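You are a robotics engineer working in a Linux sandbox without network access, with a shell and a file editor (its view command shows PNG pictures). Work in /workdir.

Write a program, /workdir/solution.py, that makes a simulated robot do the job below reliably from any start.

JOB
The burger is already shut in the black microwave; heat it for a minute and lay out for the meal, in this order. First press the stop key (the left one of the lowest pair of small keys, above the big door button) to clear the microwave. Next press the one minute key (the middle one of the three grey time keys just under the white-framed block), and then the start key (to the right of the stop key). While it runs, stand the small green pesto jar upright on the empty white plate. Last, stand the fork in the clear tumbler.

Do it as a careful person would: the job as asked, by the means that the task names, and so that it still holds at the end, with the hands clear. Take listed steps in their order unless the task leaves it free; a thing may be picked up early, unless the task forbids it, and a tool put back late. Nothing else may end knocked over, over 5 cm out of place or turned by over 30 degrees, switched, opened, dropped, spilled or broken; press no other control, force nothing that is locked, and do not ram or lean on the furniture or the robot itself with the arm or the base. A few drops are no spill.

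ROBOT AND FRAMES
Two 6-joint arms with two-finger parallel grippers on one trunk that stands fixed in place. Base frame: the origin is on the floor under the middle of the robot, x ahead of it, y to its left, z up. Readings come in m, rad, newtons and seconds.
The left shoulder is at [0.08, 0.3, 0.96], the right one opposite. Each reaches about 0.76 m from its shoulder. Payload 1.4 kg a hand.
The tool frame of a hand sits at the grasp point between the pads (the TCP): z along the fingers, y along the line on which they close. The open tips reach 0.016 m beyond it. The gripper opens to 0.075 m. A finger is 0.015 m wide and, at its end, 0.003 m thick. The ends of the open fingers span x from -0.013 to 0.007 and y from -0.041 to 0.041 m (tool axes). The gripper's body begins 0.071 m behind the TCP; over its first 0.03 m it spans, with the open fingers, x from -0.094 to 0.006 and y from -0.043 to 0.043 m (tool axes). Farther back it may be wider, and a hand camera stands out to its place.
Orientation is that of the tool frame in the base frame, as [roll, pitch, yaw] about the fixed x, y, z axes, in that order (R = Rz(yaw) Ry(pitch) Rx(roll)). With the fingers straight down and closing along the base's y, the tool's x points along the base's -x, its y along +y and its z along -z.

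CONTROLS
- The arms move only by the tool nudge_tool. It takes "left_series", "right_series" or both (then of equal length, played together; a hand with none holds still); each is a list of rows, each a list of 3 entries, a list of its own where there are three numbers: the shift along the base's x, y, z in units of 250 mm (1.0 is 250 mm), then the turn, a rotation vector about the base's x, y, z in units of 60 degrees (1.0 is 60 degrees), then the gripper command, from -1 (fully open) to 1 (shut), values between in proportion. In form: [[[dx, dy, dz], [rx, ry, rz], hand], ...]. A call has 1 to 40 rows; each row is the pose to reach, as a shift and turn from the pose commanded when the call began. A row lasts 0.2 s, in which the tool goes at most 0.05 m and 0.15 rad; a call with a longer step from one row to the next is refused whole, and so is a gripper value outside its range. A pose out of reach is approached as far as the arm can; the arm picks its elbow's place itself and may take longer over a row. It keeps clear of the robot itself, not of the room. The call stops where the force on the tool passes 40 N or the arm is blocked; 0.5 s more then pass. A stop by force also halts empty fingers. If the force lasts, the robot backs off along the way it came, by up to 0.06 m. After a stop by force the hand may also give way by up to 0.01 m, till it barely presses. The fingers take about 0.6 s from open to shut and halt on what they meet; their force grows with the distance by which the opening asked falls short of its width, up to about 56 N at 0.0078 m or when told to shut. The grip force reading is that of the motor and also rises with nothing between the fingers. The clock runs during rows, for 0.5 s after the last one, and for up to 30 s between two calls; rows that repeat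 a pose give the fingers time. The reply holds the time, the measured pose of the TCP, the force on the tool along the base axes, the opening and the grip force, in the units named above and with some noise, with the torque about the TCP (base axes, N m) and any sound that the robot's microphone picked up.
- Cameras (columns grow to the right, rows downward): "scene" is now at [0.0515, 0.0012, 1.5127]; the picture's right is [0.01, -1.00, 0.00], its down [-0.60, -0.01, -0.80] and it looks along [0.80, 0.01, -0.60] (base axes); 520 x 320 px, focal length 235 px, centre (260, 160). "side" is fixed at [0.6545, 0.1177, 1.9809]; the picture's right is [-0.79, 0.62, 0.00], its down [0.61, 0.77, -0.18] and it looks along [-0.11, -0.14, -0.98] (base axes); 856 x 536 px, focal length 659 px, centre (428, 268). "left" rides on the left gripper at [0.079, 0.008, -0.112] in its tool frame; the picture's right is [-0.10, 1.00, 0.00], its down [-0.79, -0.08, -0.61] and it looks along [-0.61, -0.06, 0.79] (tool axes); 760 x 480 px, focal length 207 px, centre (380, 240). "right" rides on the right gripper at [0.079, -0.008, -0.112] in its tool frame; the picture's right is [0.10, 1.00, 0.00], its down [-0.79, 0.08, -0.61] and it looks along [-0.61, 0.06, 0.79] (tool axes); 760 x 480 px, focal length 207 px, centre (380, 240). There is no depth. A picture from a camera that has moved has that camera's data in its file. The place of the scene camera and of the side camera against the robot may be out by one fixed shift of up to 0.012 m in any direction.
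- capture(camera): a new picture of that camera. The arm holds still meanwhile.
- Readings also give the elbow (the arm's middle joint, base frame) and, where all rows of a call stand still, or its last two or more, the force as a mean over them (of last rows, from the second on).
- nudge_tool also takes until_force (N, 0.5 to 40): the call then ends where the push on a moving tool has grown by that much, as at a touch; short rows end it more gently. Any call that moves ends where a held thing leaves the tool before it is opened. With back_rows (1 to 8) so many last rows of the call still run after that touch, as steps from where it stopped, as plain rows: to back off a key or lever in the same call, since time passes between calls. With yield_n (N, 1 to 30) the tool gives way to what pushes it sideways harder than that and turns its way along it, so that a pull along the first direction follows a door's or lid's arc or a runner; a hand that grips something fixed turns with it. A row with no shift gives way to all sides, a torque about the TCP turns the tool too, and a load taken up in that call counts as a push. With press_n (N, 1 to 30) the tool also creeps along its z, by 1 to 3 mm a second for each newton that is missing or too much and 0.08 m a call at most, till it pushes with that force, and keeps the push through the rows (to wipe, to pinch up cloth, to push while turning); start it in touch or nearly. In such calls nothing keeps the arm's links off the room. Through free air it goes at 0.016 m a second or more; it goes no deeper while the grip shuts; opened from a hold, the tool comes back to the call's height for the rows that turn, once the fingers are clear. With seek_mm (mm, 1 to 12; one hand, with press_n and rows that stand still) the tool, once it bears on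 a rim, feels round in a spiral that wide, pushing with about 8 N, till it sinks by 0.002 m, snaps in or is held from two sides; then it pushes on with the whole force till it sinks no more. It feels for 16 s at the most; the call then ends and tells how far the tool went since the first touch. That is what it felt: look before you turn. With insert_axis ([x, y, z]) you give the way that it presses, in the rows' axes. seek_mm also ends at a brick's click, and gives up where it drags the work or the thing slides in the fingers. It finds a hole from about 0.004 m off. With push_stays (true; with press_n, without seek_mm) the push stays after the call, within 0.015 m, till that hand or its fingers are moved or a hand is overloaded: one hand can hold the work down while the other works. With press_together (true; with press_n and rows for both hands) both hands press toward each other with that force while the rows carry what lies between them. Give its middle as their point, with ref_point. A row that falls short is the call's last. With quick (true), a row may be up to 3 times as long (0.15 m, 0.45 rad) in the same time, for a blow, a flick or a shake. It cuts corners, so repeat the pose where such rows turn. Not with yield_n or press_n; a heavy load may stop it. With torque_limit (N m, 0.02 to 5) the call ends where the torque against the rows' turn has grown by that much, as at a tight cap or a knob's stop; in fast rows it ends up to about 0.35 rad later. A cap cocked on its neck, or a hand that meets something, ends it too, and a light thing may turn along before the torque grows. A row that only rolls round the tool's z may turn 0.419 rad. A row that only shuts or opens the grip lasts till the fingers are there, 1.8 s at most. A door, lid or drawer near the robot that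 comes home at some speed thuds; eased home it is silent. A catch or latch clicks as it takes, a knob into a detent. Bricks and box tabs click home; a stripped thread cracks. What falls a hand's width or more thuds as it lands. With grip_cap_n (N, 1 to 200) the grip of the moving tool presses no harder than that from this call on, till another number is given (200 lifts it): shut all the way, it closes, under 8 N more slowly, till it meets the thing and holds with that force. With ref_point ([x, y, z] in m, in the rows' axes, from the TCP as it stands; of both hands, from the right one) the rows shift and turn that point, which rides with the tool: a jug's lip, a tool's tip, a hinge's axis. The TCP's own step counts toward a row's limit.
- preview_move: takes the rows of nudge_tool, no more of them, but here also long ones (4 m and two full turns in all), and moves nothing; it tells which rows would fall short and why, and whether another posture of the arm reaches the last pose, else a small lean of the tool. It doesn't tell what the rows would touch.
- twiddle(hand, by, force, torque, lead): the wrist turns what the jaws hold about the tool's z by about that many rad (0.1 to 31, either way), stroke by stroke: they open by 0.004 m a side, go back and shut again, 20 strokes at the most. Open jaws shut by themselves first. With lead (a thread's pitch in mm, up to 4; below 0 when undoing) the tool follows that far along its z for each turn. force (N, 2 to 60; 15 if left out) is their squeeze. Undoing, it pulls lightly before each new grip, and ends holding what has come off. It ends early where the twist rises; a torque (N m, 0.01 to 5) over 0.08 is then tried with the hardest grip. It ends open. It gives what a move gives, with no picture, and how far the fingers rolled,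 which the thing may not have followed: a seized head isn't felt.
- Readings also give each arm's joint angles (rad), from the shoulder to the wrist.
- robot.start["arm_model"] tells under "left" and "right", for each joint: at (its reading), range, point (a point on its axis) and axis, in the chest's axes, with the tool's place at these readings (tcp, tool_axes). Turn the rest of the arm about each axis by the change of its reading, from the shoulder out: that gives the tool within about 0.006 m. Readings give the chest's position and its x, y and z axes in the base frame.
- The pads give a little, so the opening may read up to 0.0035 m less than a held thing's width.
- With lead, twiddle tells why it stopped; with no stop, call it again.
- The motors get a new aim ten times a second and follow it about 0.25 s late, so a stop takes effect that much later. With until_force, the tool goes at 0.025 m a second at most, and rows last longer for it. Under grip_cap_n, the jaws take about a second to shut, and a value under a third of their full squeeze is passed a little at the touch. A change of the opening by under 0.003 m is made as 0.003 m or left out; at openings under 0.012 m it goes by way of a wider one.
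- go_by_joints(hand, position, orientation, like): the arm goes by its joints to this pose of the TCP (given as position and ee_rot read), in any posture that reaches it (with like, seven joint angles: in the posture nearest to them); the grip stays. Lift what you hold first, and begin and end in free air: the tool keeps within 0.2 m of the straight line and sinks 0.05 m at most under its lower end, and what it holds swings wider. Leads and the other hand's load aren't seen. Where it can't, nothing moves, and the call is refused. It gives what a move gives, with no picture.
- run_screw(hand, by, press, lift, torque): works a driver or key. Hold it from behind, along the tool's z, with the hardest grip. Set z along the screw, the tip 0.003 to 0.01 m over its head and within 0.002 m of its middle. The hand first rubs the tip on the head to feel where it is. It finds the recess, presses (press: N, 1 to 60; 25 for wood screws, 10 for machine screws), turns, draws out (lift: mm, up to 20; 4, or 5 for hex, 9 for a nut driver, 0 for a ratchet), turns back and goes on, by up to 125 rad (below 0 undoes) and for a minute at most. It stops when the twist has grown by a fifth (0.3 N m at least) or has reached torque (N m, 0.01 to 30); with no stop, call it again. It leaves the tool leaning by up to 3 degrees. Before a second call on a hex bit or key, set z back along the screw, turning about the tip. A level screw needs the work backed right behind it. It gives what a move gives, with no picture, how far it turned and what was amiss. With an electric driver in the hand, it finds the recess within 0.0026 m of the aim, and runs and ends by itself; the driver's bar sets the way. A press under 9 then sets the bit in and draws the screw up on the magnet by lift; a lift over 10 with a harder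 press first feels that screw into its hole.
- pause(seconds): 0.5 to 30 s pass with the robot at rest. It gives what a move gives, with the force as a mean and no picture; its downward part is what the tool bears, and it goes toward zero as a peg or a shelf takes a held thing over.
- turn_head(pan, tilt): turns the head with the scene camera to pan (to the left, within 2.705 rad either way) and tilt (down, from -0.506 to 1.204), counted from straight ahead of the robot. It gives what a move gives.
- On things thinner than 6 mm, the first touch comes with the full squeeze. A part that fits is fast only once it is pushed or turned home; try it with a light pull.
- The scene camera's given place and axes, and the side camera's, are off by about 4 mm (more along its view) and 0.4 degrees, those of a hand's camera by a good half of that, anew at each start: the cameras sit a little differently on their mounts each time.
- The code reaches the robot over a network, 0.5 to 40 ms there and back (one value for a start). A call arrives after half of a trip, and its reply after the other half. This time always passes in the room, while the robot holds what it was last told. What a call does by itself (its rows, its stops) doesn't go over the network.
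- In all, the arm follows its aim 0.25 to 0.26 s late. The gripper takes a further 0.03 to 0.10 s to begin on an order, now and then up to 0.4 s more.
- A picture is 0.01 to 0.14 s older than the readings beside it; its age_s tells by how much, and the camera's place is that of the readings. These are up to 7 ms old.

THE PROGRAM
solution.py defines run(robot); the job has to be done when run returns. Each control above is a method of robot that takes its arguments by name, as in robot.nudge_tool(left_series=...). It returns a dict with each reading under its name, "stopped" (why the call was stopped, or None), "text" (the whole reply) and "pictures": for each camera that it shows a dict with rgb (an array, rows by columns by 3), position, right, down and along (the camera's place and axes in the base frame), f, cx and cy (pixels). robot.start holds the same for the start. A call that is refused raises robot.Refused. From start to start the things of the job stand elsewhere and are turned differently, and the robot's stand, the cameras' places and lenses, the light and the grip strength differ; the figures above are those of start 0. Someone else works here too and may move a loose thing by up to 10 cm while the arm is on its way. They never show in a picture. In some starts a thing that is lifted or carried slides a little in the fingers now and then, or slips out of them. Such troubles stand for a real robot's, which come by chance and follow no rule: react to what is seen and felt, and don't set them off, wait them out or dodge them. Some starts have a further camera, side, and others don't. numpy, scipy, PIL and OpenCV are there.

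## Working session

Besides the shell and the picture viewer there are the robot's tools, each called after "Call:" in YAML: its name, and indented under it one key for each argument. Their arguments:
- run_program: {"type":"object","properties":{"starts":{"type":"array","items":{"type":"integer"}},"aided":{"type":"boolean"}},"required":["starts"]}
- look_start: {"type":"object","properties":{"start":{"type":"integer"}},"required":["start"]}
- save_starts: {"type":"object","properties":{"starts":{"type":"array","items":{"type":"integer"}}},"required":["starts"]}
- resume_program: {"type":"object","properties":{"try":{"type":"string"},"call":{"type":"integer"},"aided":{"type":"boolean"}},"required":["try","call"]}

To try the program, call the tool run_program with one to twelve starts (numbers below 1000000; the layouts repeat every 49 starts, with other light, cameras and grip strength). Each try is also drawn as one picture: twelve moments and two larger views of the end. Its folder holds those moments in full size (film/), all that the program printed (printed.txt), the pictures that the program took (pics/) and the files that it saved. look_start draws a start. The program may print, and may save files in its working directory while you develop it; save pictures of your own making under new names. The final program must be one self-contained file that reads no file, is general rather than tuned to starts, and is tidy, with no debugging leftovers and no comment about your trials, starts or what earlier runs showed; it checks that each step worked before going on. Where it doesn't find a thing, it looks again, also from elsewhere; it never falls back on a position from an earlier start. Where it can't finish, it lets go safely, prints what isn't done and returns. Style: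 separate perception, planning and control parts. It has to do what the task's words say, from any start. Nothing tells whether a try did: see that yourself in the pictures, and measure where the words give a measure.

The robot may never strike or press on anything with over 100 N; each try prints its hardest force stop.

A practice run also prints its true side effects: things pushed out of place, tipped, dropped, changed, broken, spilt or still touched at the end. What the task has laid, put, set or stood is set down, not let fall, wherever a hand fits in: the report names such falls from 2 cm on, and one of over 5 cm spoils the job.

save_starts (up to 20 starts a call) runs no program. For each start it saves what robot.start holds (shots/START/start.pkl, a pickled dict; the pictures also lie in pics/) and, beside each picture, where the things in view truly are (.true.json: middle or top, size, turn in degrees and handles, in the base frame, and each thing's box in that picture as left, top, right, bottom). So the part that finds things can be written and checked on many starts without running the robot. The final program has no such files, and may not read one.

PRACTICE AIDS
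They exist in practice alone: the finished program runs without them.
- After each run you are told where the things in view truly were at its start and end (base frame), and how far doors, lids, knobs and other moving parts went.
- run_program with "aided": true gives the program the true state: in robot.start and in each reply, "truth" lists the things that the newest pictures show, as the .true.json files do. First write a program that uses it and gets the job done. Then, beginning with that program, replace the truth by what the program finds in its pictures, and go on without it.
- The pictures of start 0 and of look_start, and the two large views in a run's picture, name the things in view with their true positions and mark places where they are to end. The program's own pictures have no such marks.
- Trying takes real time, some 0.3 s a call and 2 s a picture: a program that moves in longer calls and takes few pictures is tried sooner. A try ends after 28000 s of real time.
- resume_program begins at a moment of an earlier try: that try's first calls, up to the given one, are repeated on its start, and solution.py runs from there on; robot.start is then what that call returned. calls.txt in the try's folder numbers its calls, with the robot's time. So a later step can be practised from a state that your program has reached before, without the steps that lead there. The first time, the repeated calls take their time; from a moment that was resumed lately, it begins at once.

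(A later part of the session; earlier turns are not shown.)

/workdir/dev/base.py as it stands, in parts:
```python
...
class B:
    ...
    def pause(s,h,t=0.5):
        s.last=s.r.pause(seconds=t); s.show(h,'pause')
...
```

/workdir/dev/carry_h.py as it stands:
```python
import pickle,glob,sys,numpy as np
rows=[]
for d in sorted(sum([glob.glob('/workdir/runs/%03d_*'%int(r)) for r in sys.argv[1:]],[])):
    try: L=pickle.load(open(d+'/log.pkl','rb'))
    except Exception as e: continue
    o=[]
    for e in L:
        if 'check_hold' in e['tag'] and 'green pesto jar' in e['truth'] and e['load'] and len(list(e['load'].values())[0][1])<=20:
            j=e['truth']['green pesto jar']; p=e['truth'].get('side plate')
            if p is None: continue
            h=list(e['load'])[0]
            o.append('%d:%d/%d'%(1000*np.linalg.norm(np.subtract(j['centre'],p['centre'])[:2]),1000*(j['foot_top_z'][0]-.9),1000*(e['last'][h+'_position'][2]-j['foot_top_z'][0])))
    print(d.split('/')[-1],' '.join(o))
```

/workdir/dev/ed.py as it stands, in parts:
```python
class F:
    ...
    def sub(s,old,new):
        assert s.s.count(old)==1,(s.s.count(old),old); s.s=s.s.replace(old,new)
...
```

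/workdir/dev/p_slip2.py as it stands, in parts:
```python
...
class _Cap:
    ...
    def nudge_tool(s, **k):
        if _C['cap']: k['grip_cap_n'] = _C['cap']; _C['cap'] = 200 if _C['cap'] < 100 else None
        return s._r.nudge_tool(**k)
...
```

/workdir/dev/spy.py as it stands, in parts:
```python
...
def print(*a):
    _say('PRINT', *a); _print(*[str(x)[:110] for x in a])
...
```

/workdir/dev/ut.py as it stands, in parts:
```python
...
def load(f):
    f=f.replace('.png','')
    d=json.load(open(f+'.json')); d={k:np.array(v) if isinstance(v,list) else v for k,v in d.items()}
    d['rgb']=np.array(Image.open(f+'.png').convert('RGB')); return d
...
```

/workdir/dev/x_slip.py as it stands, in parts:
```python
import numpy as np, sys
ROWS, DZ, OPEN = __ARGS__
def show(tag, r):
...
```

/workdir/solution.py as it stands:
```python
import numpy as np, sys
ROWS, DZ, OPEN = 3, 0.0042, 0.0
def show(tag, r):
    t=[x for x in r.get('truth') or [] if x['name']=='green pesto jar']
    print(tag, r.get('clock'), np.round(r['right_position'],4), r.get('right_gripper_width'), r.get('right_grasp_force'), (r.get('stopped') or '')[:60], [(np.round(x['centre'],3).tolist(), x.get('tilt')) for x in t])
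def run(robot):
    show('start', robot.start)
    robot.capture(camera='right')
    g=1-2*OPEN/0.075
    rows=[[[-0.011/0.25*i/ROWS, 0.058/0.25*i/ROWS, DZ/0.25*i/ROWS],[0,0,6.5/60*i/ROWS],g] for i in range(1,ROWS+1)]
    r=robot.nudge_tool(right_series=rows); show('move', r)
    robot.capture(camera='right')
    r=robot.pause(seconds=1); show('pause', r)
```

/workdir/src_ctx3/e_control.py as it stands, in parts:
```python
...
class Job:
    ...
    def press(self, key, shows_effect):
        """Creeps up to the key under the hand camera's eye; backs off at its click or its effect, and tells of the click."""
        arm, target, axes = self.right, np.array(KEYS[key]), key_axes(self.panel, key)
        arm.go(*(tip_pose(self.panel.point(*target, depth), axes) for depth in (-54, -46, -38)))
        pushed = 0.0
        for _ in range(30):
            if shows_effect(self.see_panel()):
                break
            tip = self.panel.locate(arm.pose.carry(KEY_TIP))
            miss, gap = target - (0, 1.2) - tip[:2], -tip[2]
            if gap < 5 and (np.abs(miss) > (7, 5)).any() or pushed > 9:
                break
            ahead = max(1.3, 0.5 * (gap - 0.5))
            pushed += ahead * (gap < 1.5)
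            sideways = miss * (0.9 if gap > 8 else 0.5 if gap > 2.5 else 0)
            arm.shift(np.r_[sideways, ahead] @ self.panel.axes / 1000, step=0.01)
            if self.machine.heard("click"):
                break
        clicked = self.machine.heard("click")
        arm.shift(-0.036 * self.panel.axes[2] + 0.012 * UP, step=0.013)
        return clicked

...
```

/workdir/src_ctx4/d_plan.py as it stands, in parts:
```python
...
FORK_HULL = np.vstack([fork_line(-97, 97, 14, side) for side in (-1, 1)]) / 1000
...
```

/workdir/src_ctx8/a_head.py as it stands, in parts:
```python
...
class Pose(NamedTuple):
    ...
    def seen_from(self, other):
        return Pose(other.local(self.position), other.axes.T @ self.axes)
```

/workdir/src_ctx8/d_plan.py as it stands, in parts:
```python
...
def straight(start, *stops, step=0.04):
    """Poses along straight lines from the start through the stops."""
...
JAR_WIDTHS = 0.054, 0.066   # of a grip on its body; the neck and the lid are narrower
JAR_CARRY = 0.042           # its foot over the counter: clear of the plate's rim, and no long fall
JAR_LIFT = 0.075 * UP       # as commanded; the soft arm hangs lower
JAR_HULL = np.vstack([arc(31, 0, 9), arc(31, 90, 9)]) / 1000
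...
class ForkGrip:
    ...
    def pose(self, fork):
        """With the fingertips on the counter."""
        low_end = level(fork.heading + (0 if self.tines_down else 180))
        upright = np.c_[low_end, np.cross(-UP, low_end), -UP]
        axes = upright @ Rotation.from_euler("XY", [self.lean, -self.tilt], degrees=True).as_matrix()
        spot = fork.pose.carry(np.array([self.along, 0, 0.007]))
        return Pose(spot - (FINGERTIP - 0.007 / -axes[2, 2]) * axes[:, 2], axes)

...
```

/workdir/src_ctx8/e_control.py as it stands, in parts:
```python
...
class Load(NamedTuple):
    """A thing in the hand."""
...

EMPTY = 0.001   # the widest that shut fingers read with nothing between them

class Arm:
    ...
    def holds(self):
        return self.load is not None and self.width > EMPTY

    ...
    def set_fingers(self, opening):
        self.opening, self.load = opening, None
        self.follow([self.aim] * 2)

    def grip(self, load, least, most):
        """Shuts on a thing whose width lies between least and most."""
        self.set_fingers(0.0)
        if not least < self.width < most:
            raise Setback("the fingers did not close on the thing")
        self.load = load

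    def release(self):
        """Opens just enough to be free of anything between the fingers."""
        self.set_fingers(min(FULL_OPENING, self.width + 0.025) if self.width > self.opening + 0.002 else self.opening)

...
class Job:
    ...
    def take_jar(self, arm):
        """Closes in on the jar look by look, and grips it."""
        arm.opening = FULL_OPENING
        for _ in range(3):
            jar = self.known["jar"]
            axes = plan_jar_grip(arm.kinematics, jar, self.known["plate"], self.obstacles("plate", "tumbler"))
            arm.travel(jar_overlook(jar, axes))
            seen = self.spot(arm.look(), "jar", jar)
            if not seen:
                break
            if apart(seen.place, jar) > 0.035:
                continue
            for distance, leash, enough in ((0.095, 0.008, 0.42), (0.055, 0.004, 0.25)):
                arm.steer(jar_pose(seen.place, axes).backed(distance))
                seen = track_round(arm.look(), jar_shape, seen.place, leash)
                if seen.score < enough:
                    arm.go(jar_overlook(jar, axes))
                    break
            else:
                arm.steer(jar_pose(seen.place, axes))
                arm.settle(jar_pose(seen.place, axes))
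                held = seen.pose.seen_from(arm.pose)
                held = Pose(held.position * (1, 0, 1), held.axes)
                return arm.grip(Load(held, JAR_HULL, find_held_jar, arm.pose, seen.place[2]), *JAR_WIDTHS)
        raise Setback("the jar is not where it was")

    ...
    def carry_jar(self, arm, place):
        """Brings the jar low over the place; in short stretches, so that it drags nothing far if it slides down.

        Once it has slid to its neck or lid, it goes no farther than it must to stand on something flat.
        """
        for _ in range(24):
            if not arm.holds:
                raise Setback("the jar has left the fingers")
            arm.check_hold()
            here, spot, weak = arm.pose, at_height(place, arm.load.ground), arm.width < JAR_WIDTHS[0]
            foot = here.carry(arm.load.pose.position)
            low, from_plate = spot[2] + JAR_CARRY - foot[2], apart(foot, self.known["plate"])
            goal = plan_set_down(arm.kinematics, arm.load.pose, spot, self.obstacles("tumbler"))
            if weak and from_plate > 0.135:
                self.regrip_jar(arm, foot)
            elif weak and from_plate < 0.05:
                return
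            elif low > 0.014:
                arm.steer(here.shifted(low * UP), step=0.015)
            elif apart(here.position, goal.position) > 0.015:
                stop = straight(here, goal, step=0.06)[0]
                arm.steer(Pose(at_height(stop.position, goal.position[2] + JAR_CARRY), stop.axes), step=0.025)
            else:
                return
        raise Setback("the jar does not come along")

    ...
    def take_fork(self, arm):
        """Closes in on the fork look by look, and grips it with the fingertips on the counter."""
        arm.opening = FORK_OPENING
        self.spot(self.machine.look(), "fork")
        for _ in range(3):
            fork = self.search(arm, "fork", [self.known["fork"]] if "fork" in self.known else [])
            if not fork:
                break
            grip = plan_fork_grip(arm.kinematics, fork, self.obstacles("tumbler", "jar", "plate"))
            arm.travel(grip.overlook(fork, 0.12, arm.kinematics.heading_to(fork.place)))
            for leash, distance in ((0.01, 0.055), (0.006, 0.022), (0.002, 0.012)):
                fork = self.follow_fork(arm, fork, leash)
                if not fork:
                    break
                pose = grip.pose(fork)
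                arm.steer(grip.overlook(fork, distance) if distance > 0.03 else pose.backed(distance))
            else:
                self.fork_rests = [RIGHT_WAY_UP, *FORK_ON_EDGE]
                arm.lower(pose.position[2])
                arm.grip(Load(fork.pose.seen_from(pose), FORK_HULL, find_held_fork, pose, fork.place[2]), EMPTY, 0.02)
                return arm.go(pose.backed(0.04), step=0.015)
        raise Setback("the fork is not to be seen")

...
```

Call:
resume_program:
  try: "030_start200987"
  call: 65
  aided: true

```text
start 200987: the program ran to its end; ended at 56 s after 4 calls; force stops 0; side effects: none; picture: runs/034_start200987/film.png
truly, at the start (base frame, m): stop key middle [0.804, -0.289, 0.976], slid to -0.0 (shut 0.0, open 0.001); one min key middle [0.798, -0.309, 1.046], slid to -0.0 (shut 0.0, open 0.001); start key middle [0.793, -0.327, 0.977], slid to -0.0 (shut 0.0, open 0.001); green pesto jar middle [0.524, -0.289, 0.943], turned -119.0 degrees; side plate middle [0.472, -0.004, 0.91], turned 57.0 degrees; fork middle [0.433, 0.295, 0.911], turned 134.0 degrees; tumbler middle [0.59, 0.21, 0.946], turned -90.0 degrees; lid middle [0.524, -0.289, 0.983], turned -120.0 degrees; top drawer middle [0.592, 0.467, 0.779], slid to 0.0 (shut 0.0, open 0.475); right cupboard door middle [0.394, -0.135, 0.51], turned to 0.0 degrees (shut 0.0, open 108.0); pasta bag middle [0.714, -0.409, 0.962], turned -180.0 degrees; second drawer middle [0.592, 0.467, 0.635], slid to 0.0 (shut 0.0, open 0.475)
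truly, at the end (base frame, m): stop key middle [0.804, -0.289, 0.976], slid to -0.0 (shut 0.0, open 0.001); one min key middle [0.798, -0.309, 1.046], slid to -0.0 (shut 0.0, open 0.001); start key middle [0.793, -0.327, 0.977], slid to -0.0 (shut 0.0, open 0.001); green pesto jar middle [0.5, -0.239, 0.943], turned -122.0 degrees; side plate middle [0.472, -0.004, 0.91], turned 57.0 degrees; fork middle [0.433, 0.295, 0.911], turned 134.0 degrees; tumbler middle [0.59, 0.21, 0.946], turned -90.0 degrees; lid middle [0.5, -0.239, 0.983], turned -122.0 degrees; pasta bag middle [0.714, -0.409, 0.962], turned -180.0 degrees; countdown key middle [0.802, -0.293, 0.997], slid to -0.0 (shut 0.0, open 0.001); weight down key middle [0.802, -0.293, 1.012], slid to -0.0 (shut 0.0, open 0.001); ten min key middle [0.804, -0.288, 1.046], slid to -0.0 (shut 0.0, open 0.001); cook power key middle [0.798, -0.309, 1.031], slid to -0.0 (shut 0.0, open 0.001); time of day key middle [0.794, -0.324, 0.997], slid to -0.0 (shut 0.0, open 0.001); weight up key middle [0.794, -0.324, 1.012], slid to -0.0 (shut 0.0, open 0.001); mixed vegetables key middle [0.804, -0.289, 1.065], slid to -0.0 (shut 0.0, open 0.001)
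truly, parts that move: stop key slides from 0 (shut) to 1 (open) mm: -0 at the start, -0 to -0 on the way, -0 at the end; one min key slides from 0 (shut) to 1 (open) mm: -0 at the start, -0 to -0 on the way, -0 at the end; start key slides from 0 (shut) to 1 (open) mm: -0 at the start, -0 to -0 on the way, -0 at the end; top drawer slides from 0 (shut) to 475 (open) mm: 0 at the start, 0 to 0 on the way, 0 at the end; right cupboard door turns from 0 (shut) to 108 (open) degrees: 0 at the start, 0 to 0 on the way, 0 at the end; second drawer slides from 0 (shut) to 475 (open) mm: 0 at the start, 0 to 0 on the way, 0 at the end; time of day key slides from 0 (shut) to 1 (open) mm: -0 at the start, -0 to -0 on the way, -0 at the end; countdown key slides from 0 (shut) to 1 (open) mm: -0 at the start, -0 to -0 on the way, -0 at the end
start 52.4 [ 0.5172 -0.2308  0.9851] 0.0566 59.9  [([0.505, -0.236, 0.987], 7)]
move 54.0 [ 0.5126 -0.1724  1.0073] 0.0 44.8 stopped in row 3 (right hand): the held thing left the tool; [([0.5, -0.239, 0.943], 0)]
pause 55.5 [ 0.5126 -0.1724  1.0073] 0.0 45.6  [([0.5, -0.239, 0.943], 0)]
```

```bash
cd /workdir && cat > dev/x_lid.py <<'EOF'
import numpy as np
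SERIES = __ARGS__
def run(robot):
    S={'r':robot.start,'g':1.0}
    def jar():
        robot.capture(camera='right'); r=robot.pause(seconds=.5); S['r']=r
        t=[x for x in r['truth'] if x['name']=='green pesto jar'][0]
        return np.array(t['centre']), t.get('tilt')
    def move(d,n=None):
        d=np.array(d,float); n=n or int(np.linalg.norm(d)/.02)+1
        S['r']=robot.nudge_tool(right_series=[[(d/.25*i/n).tolist(),[0,0,0],S['g']] for i in range(1,n+1)])
    def fingers(o):
        S['g']=1-2*o/.075; move([0,0,0],2)
    pos=lambda: np.array(S['r']['right_position'])
    move([0,0,0.012]); move([0,0.02,0]); 
    if S['r']['right_gripper_width']>.01: move([0,0,-.07])
    fingers(.075)
    side=np.array([-0.19,0.98,0]); k=0; out=[]
    for OPEN,D in SERIES:
        line=[]
        for h in np.arange(0.994,1.0081,0.002):
            c,t=jar()
            goal=np.r_[c[:2]+(0.011,0.005),h]
            move([0,0,1.02-pos()[2]]); move(np.r_[(goal-pos())[:2],0])
            for _ in range(3): move(goal-pos())
            fingers(OPEN); w0=S['r']['right_gripper_width']; z0=pos()[2]
            sgn=1 if c[1]<-0.24 else -1
            move(sgn*D*side+[0,0,.002],int(np.ceil(D/.02-.01))); w1=S['r']['right_gripper_width']; z1=pos()[2]
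            t1=jar()[1]; fingers(.075); t2=jar()[1]
            line.append('z%.0f>%.0f w%.0f>%.0f t%s>%s'%(1000*z0-900,1000*z1-900,1000*w0,1000*w1,t1,t2))
            if t2 and t2>45: break
        print(OPEN,D,' | '.join(line))
        if t2 and t2>45: return
EOF
sed 's/__ARGS__/[(0.04,0.04),(0.04,0.058),(0.0,0.04),(0.0,0.058)]/' dev/x_lid.py > solution.py
```

```text
(no output)
```

Call:
resume_program:
  try: "030_start200987"
  call: 65
  aided: true

```text
start 200987: the program ran to its end; ended at 393 s after 451 calls; force stops 0; side effects: none; picture: runs/035_start200987/film.png
truly, at the start (base frame, m): stop key middle [0.804, -0.289, 0.976], slid to -0.0 (shut 0.0, open 0.001); one min key middle [0.798, -0.309, 1.046], slid to -0.0 (shut 0.0, open 0.001); start key middle [0.793, -0.327, 0.977], slid to -0.0 (shut 0.0, open 0.001); green pesto jar middle [0.524, -0.289, 0.943], turned -119.0 degrees; side plate middle [0.472, -0.004, 0.91], turned 57.0 degrees; fork middle [0.433, 0.295, 0.911], turned 134.0 degrees; tumbler middle [0.59, 0.21, 0.946], turned -90.0 degrees; lid middle [0.524, -0.289, 0.983], turned -120.0 degrees; top drawer middle [0.592, 0.467, 0.779], slid to 0.0 (shut 0.0, open 0.475); right cupboard door middle [0.394, -0.135, 0.51], turned to 0.0 degrees (shut 0.0, open 108.0); pasta bag middle [0.714, -0.409, 0.962], turned -180.0 degrees; second drawer middle [0.592, 0.467, 0.635], slid to 0.0 (shut 0.0, open 0.475)
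truly, at the end (base frame, m): stop key middle [0.804, -0.289, 0.976], slid to -0.0 (shut 0.0, open 0.001); one min key middle [0.798, -0.309, 1.046], slid to -0.0 (shut 0.0, open 0.001); start key middle [0.793, -0.327, 0.977], slid to -0.0 (shut 0.0, open 0.001); green pesto jar middle [0.477, -0.273, 0.943], turned -109.0 degrees; side plate middle [0.472, -0.004, 0.91], turned 57.0 degrees; fork middle [0.433, 0.295, 0.911], turned 134.0 degrees; tumbler middle [0.59, 0.21, 0.946], turned -90.0 degrees; lid middle [0.477, -0.273, 0.983], turned -109.0 degrees; pasta bag middle [0.714, -0.409, 0.962], turned -180.0 degrees; microwave wall switch middle [0.716, -0.439, 1.046], turned to 10.0 degrees (shut -10.0, open 10.0); countdown key middle [0.802, -0.293, 0.997], slid to -0.0 (shut 0.0, open 0.001); weight down key middle [0.802, -0.293, 1.012], slid to -0.0 (shut 0.0, open 0.001); time of day key middle [0.794, -0.324, 0.997], slid to -0.0 (shut 0.0, open 0.001); weight up key middle [0.794, -0.324, 1.012], slid to -0.0 (shut 0.0, open 0.001); cook power key middle [0.798, -0.309, 1.031], slid to -0.0 (shut 0.0, open 0.001); ten min key middle [0.804, -0.288, 1.046], slid to -0.0 (shut 0.0, open 0.001)
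truly, parts that move: stop key slides from 0 (shut) to 1 (open) mm: -0 at the start, -0 to -0 on the way, -0 at the end; one min key slides from 0 (shut) to 1 (open) mm: -0 at the start, -0 to -0 on the way, -0 at the end; start key slides from 0 (shut) to 1 (open) mm: -0 at the start, -0 to -0 on the way, -0 at the end; top drawer slides from 0 (shut) to 475 (open) mm: 0 at the start, 0 to 0 on the way, 0 at the end; right cupboard door turns from 0 (shut) to 108 (open) degrees: 0 at the start, 0 to 0 on the way, 0 at the end; second drawer slides from 0 (shut) to 475 (open) mm: 0 at the start, 0 to 0 on the way, 0 at the end; time of day key slides from 0 (shut) to 1 (open) mm: -0 at the start, -0 to -0 on the way, -0 at the end; countdown key slides from 0 (shut) to 1 (open) mm: -0 at the start, -0 to -0 on the way, -0 at the end
0.04 0.04 z93>93 w48>48 t1>0 | z98>99 w47>47 t1>0 | z99>98 w47>47 t0>0 | z108>108 w40>40 t0>0 | z107>107 w40>40 t0>0 | z108>113 w40>40 t0>0 | z107>112 w40>40 t0>0 | z111>112 w40>40 t0>0
0.04 0.058 z95>96 w48>48 t1>0 | z94>94 w48>48 t0>0 | z98>98 w47>47 t1>0 | z98>98 w47>47 t1>0 | z106>106 w40>40 t0>0 | z107>114 w40>40 t0>0 | z107>109 w40>40 t0>0 | z111>117 w40>40 t0>0
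0.0 0.04 z93>92 w48>48 t0>0 | z98>98 w47>47 t2>0 | z96>95 w48>48 t0>0 | z99>100 w47>47 t1>0 | z101>101 w47>47 t0>0 | z110>108 w0>0 t0>0 | z111>110 w0>0 t0>0 | z112>111 w0>0 t0>0
0.0 0.058 z94>95 w48>48 t2>0 | z96>95 w48>48 t0>0 | z98>99 w48>48 t1>0 | z98>98 w47>47 t1>0 | z103>104 w44>44 t1>0 | z102>101 w46>46 t1>0 | z111>110 w0>0 t0>0 | z111>105 w0>0 t0>0
```

```bash
cd /workdir && cat > solution.py <<'EOF'
import numpy as np
def run(robot):
    r=robot.start
    print(r['text'][:900]); print([(x['centre'],x.get('tilt')) for x in r.get('truth') or [] if x['name']=='green pesto jar'])
EOF
ls -la runs/030_start200987 runs/031_start200987; head -3 runs/031_start200987/calls.txt
```

```text
runs/030_start200987:
total 1784
drwxr-xr-x   4 agent agent    4096 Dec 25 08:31 .
drwxr-xr-x 181 agent agent    4096 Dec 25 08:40 ..
-rw-r--r--   1 agent agent    3059 Jan  1  1970 calls.txt
drwxr-xr-x   2 agent agent    4096 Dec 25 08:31 film
-rw-r--r--   1 agent agent 1716414 Jan  1  1970 film.png
drwxr-xr-x   2 agent agent    4096 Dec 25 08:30 pics
-rw-r--r--   1 agent agent     410 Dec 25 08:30 printed.txt
-rw-r--r--   1 agent agent   80557 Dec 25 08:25 solution.py

runs/031_start200987:
total 1548
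drwxr-xr-x   4 agent agent    4096 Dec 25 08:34 .
drwxr-xr-x 181 agent agent    4096 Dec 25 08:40 ..
-rw-r--r--   1 agent agent    1433 Jan  1  1970 calls.txt
drwxr-xr-x   2 agent agent    4096 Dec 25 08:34 film
-rw-r--r--   1 agent agent 1555712 Jan  1  1970 film.png
drwxr-xr-x   2 agent agent    4096 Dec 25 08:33 pics
-rw-r--r--   1 agent agent     467 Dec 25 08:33 printed.txt
-rw-r--r--   1 agent agent     873 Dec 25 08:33 solution.py
1 3.8 s nudge_tool
2 3.8 s capture
3 4.0 s capture
```

Call:
resume_program:
  try: "030_start200987"
  call: 67
  aided: true

```text
start 200987: the program ran to its end; ended at 54 s after 0 calls; force stops 0; side effects: mustard jar/cap is still touched; picture: runs/036_start200987/film.png
truly, at the start (base frame, m): stop key middle [0.804, -0.289, 0.976], slid to -0.0 (shut 0.0, open 0.001); one min key middle [0.798, -0.309, 1.046], slid to -0.0 (shut 0.0, open 0.001); start key middle [0.793, -0.327, 0.977], slid to -0.0 (shut 0.0, open 0.001); green pesto jar middle [0.524, -0.289, 0.943], turned -119.0 degrees; side plate middle [0.472, -0.004, 0.91], turned 57.0 degrees; fork middle [0.433, 0.295, 0.911], turned 134.0 degrees; tumbler middle [0.59, 0.21, 0.946], turned -90.0 degrees; lid middle [0.524, -0.289, 0.983], turned -120.0 degrees; top drawer middle [0.592, 0.467, 0.779], slid to 0.0 (shut 0.0, open 0.475); right cupboard door middle [0.394, -0.135, 0.51], turned to 0.0 degrees (shut 0.0, open 108.0); pasta bag middle [0.714, -0.409, 0.962], turned -180.0 degrees; second drawer middle [0.592, 0.467, 0.635], slid to 0.0 (shut 0.0, open 0.475)
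truly, at the end (base frame, m): stop key middle [0.804, -0.289, 0.976], slid to -0.0 (shut 0.0, open 0.001); one min key middle [0.798, -0.309, 1.046], slid to -0.0 (shut 0.0, open 0.001); start key middle [0.793, -0.327, 0.977], slid to -0.0 (shut 0.0, open 0.001); green pesto jar middle [0.515, -0.192, 0.948], turned -117.0 degrees; side plate middle [0.472, -0.004, 0.91], turned 57.0 degrees; fork middle [0.433, 0.295, 0.911], turned 134.0 degrees; tumbler middle [0.59, 0.21, 0.946], turned -90.0 degrees; lid middle [0.524, -0.178, 0.985], turned -117.0 degrees; pasta bag middle [0.714, -0.409, 0.962], turned -180.0 degrees; countdown key middle [0.802, -0.293, 0.997], slid to -0.0 (shut 0.0, open 0.001); weight down key middle [0.802, -0.293, 1.012], slid to -0.0 (shut 0.0, open 0.001); ten min key middle [0.804, -0.288, 1.046], slid to -0.0 (shut 0.0, open 0.001); cook power key middle [0.798, -0.309, 1.031], slid to -0.0 (shut 0.0, open 0.001); time of day key middle [0.794, -0.324, 0.997], slid to -0.0 (shut 0.0, open 0.001); weight up key middle [0.794, -0.324, 1.012], slid to -0.0 (shut 0.0, open 0.001); mixed vegetables key middle [0.804, -0.289, 1.065], slid to -0.0 (shut 0.0, open 0.001)
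truly, parts that move: stop key slides from 0 (shut) to 1 (open) mm: -0 at the start, -0 to -0 on the way, -0 at the end; one min key slides from 0 (shut) to 1 (open) mm: -0 at the start, -0 to -0 on the way, -0 at the end; start key slides from 0 (shut) to 1 (open) mm: -0 at the start, -0 to -0 on the way, -0 at the end; top drawer slides from 0 (shut) to 475 (open) mm: 0 at the start, 0 to 0 on the way, 0 at the end; right cupboard door turns from 0 (shut) to 108 (open) degrees: 0 at the start, 0 to 0 on the way, 0 at the end; second drawer slides from 0 (shut) to 475 (open) mm: 0 at the start, 0 to 0 on the way, 0 at the end; time of day key slides from 0 (shut) to 1 (open) mm: -0 at the start, -0 to -0 on the way, -0 at the end; countdown key slides from 0 (shut) to 1 (open) mm: -0 at the start, -0 to -0 on the way, -0 at the end
clock: 54.4
left_position: [0.1621, 0.5825, 1.1489]
left_ee_rot: [3.14, 0.871, -1.92]
left_wrist_force: [0.4, -0.8, -0.7]
left_wrist_torque: [0.02, -0.01, 0.02]
left_gripper_width: 0.075
left_grasp_force: 0.1
left_joint angles: [-1.223, -0.353, 0.0, 1.623, 1.0, 1.571, -0.002]
left_elbow: [0.0361, 0.233, 1.2079]
right_position: [0.5141, -0.1754, 1.0023]
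right_ee_rot: [-3.103, 0.857, -2.868]
right_wrist_force: [3.7, -0.9, 1.3]
right_wrist_torque: [-0.04, 0.06, 0.04]
right_gripper_width: 0.0499
right_grasp_force: 59.8
right_joint angles: [0.283, 0.18, 0.0, 1.738, 0.365, 1.616, 0.007]
right_elbow: [0.125, -0.2811, 1.22]
right joints allow a turn about the tool's z of: [2.094, -2.094]
chest position: [0.0, 0.0001, 0.96]
chest axes: [[1.0, 0.0, 0.0], [0.0, 1.0, 0.0], [0.0, 0.0, 1.0]]
head pan, tilt: [0.0, 0.799]
[([0.515, -0.192, 0.948], 24)]
```

```bash
cd /workdir && cat > dev/x_edge.py <<'EOF'
import numpy as np
OPEN = __ARGS__
def show(tag, r):
    t=[x for x in r.get('truth') or [] if x['name']=='green pesto jar']
    print(tag, r.get('clock'), np.round(r['right_position'],4), r.get('right_gripper_width'), (r.get('stopped') or '')[:60], [(np.round(x['centre'],3).tolist(), x.get('tilt')) for x in t])
def run(robot):
    g=1-2*OPEN/0.075
    robot.capture(camera='right')
    r=robot.nudge_tool(right_series=[[[0,0.012/.25,0.012/.25],[0,0,0],g]]); show('move', r)
    robot.capture(camera='right')
    r=robot.pause(seconds=1); show('pause', r)
EOF
sed 's/__ARGS__/0.0/' dev/x_edge.py > solution.py
```

```text
(no output)
```

Call:
resume_program:
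  try: "030_start200987"
  call: 67
  aided: true

```text
start 200987: the program ran to its end; ended at 56 s after 4 calls; force stops 0; side effects: mustard jar/cap is still touched; picture: runs/037_start200987/film.png
truly, at the start (base frame, m): stop key middle [0.804, -0.289, 0.976], slid to -0.0 (shut 0.0, open 0.001); one min key middle [0.798, -0.309, 1.046], slid to -0.0 (shut 0.0, open 0.001); start key middle [0.793, -0.327, 0.977], slid to -0.0 (shut 0.0, open 0.001); green pesto jar middle [0.524, -0.289, 0.943], turned -119.0 degrees; side plate middle [0.472, -0.004, 0.91], turned 57.0 degrees; fork middle [0.433, 0.295, 0.911], turned 134.0 degrees; tumbler middle [0.59, 0.21, 0.946], turned -90.0 degrees; lid middle [0.524, -0.289, 0.983], turned -120.0 degrees; top drawer middle [0.592, 0.467, 0.779], slid to 0.0 (shut 0.0, open 0.475); right cupboard door middle [0.394, -0.135, 0.51], turned to 0.0 degrees (shut 0.0, open 108.0); pasta bag middle [0.714, -0.409, 0.962], turned -180.0 degrees; second drawer middle [0.592, 0.467, 0.635], slid to 0.0 (shut 0.0, open 0.475)
truly, at the end (base frame, m): stop key middle [0.804, -0.289, 0.976], slid to -0.0 (shut 0.0, open 0.001); one min key middle [0.798, -0.309, 1.046], slid to -0.0 (shut 0.0, open 0.001); start key middle [0.793, -0.327, 0.977], slid to -0.0 (shut 0.0, open 0.001); green pesto jar middle [0.485, -0.173, 0.95], turned -109.0 degrees; side plate middle [0.472, -0.004, 0.91], turned 57.0 degrees; fork middle [0.433, 0.295, 0.911], turned 134.0 degrees; tumbler middle [0.59, 0.21, 0.946], turned -90.0 degrees; lid middle [0.483, -0.171, 0.99], turned -109.0 degrees; pasta bag middle [0.714, -0.409, 0.962], turned -180.0 degrees; countdown key middle [0.802, -0.293, 0.997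], slid to -0.0 (shut 0.0, open 0.001); weight down key middle [0.802, -0.293, 1.012], slid to -0.0 (shut 0.0, open 0.001); ten min key middle [0.804, -0.288, 1.046], slid to -0.0 (shut 0.0, open 0.001); cook power key middle [0.798, -0.309, 1.031], slid to -0.0 (shut 0.0, open 0.001); time of day key middle [0.794, -0.324, 0.997], slid to -0.0 (shut 0.0, open 0.001); weight up key middle [0.794, -0.324, 1.012], slid to -0.0 (shut 0.0, open 0.001); mixed vegetables key middle [0.804, -0.289, 1.065], slid to -0.0 (shut 0.0, open 0.001)
truly, parts that move: stop key slides from 0 (shut) to 1 (open) mm: -0 at the start, -0 to -0 on the way, -0 at the end; one min key slides from 0 (shut) to 1 (open) mm: -0 at the start, -0 to -0 on the way, -0 at the end; start key slides from 0 (shut) to 1 (open) mm: -0 at the start, -0 to -0 on the way, -0 at the end; top drawer slides from 0 (shut) to 475 (open) mm: 0 at the start, 0 to 0 on the way, 0 at the end; right cupboard door turns from 0 (shut) to 108 (open) degrees: 0 at the start, 0 to 0 on the way, 0 at the end; second drawer slides from 0 (shut) to 475 (open) mm: 0 at the start, 0 to 0 on the way, 0 at the end; time of day key slides from 0 (shut) to 1 (open) mm: -0 at the start, -0 to -0 on the way, -0 at the end; countdown key slides from 0 (shut) to 1 (open) mm: -0 at the start, -0 to -0 on the way, -0 at the end
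move 54.6 [ 0.5018 -0.1614  0.9983] 0.0453  [([0.485, -0.173, 0.949], 4)]
pause 56.1 [ 0.502  -0.1614  0.9988] 0.0453  [([0.485, -0.173, 0.95], 4)]
```

```bash
cd /workdir && cp -r src src_ctx9 && PYTHONPATH=dev python - <<'EOF'
from ed import F
with F('src/d_plan.py') as f:
    f.sub("JAR_CARRY = 0.042           # its foot over the counter: clear of the plate's rim, and no long fall\n",
          "JAR_SQUEEZE = 0.04          # the opening asked: full force, but no further push on a jar that has slipped out\n"
          "JAR_CARRY = 0.035           # its foot over the counter: just clear of the plate's rim\n")
with F('src/e_control.py') as f:
    f.sub("EMPTY = 0.001   # the widest that shut fingers read with nothing between them",
          "EMPTY = 0.001   # the most that fingers read over the opening asked, with nothing between them")
    f.sub("return self.load is not None and self.width > EMPTY", "return self.load is not None and self.width > self.opening + EMPTY")
    f.sub('''    def grip(self, load, least, most):
        """Shuts on a thing whose width lies between least and most."""
        self.set_fingers(0.0)
''','''    def grip(self, load, opening, least, most):
        """Closes toward this opening on a thing whose width lies between least and most."""
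        self.set_fingers(opening)
''')
    f.sub('''                held = Pose(held.position * (1, 0, 1), held.axes)
                return arm.grip(Load(held, JAR_HULL, find_held_jar, arm.pose, seen.place[2]), *JAR_WIDTHS)
''','''                load = Load(Pose(held.position * (1, 0, 1), held.axes), JAR_HULL, find_held_jar, arm.pose, seen.place[2])
                return arm.grip(load, JAR_SQUEEZE, *JAR_WIDTHS)
''')
    f.sub('''                arm.grip(Load(fork.pose.seen_from(pose), FORK_HULL, find_held_fork, pose, fork.place[2]), EMPTY, 0.02)
''','''                load = Load(fork.pose.seen_from(pose), FORK_HULL, find_held_fork, pose, fork.place[2])
                arm.grip(load, 0.0, EMPTY, 0.02)
''')
    f.sub("elif low > 0.014:", "elif low > 0.01:")
    f.sub("stop = straight(here, goal, step=0.06)[0]", "stop = straight(here, goal, step=0.045)[0]")
    f.sub("        for _ in range(24):\n            if not arm.holds:", "        for _ in range(30):\n            if not arm.holds:")
EOF
python build.py final && python dev/lint.py 120; grep -n "right_gripper_width\|gripper_width" dev/x_*.py | head -3
python - <<'EOF'
import pickle,glob,numpy as np
w=[]
for d in glob.glob('/workdir/runs/029_*'):
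    for e in pickle.load(open(d+'/log.pkl','rb')):
        x=e['last']['left_gripper_width']
        if .028<x<.036 or .047<x<.053: w.append(x)
w=np.array(w); print(np.unique(np.round(w*1000,1),return_counts=True))
EOF
```

```text
unused arg plate_shape distance
1683 lines; >120: 1 >130: 0 >140: 0
1481 121 load = Load(Pose(held.position * (1, 0, 1), held.axes), JAR_HULL, find_held_jar, arm.pose, seen.plac
['print(f"Setback: {setback}.")', 'print(f"Not done: {\', \'.join(list(steps)[index:])} ({trouble}).")', 'print("Done.")']
dev/x_edge.py:5:    print(tag, r.get('clock'), np.round(r['right_position'],4), r.get('right_gripper_width'), (r.get('stopped') or '')[:60], [(np.round(x['centre'],3).tolist(), x.get('tilt')) for x in t])
dev/x_lid.py:16:    if S['r']['right_gripper_width']>.01: move([0,0,-.07])
dev/x_lid.py:26:            fingers(OPEN); w0=S['r']['right_gripper_width']; z0=pos()[2]
(array([31.5, 31.6, 31.7, 32. , 32.2, 32.3, 32.4, 32.5, 49.8, 49.9, 50. ,
       50.1, 50.2, 50.3, 50.4]), array([ 4,  4,  8,  8,  8, 19, 12,  4,  2,  8,  2,  4,  2,  2,  4]))
```

```bash
cd /workdir && PYTHONPATH=dev python - <<'EOF'
from ed import F
with F('src/e_control.py') as f:
    f.sub('''                held = seen.pose.seen_from(arm.pose)
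                load = Load(Pose(held.position * (1, 0, 1), held.axes), JAR_HULL, find_held_jar, arm.pose, seen.place[2])
''','''                foot, jar_axes = seen.pose.seen_from(arm.pose)
                load = Load(Pose(foot * (1, 0, 1), jar_axes), JAR_HULL, find_held_jar, arm.pose, seen.place[2])
''')
    f.sub("if self.width > self.opening + 0.002 else self.opening)", "if self.width > self.opening + EMPTY else self.opening)")
EOF
python build.py final && python dev/lint.py 120; python build.py
```

```text
unused arg plate_shape distance
1683 lines; >120: 0 >130: 0 >140: 0
['print(f"Setback: {setback}.")', 'print(f"Not done: {\', \'.join(list(steps)[index:])} ({trouble}).")', 'print("Done.")']
```

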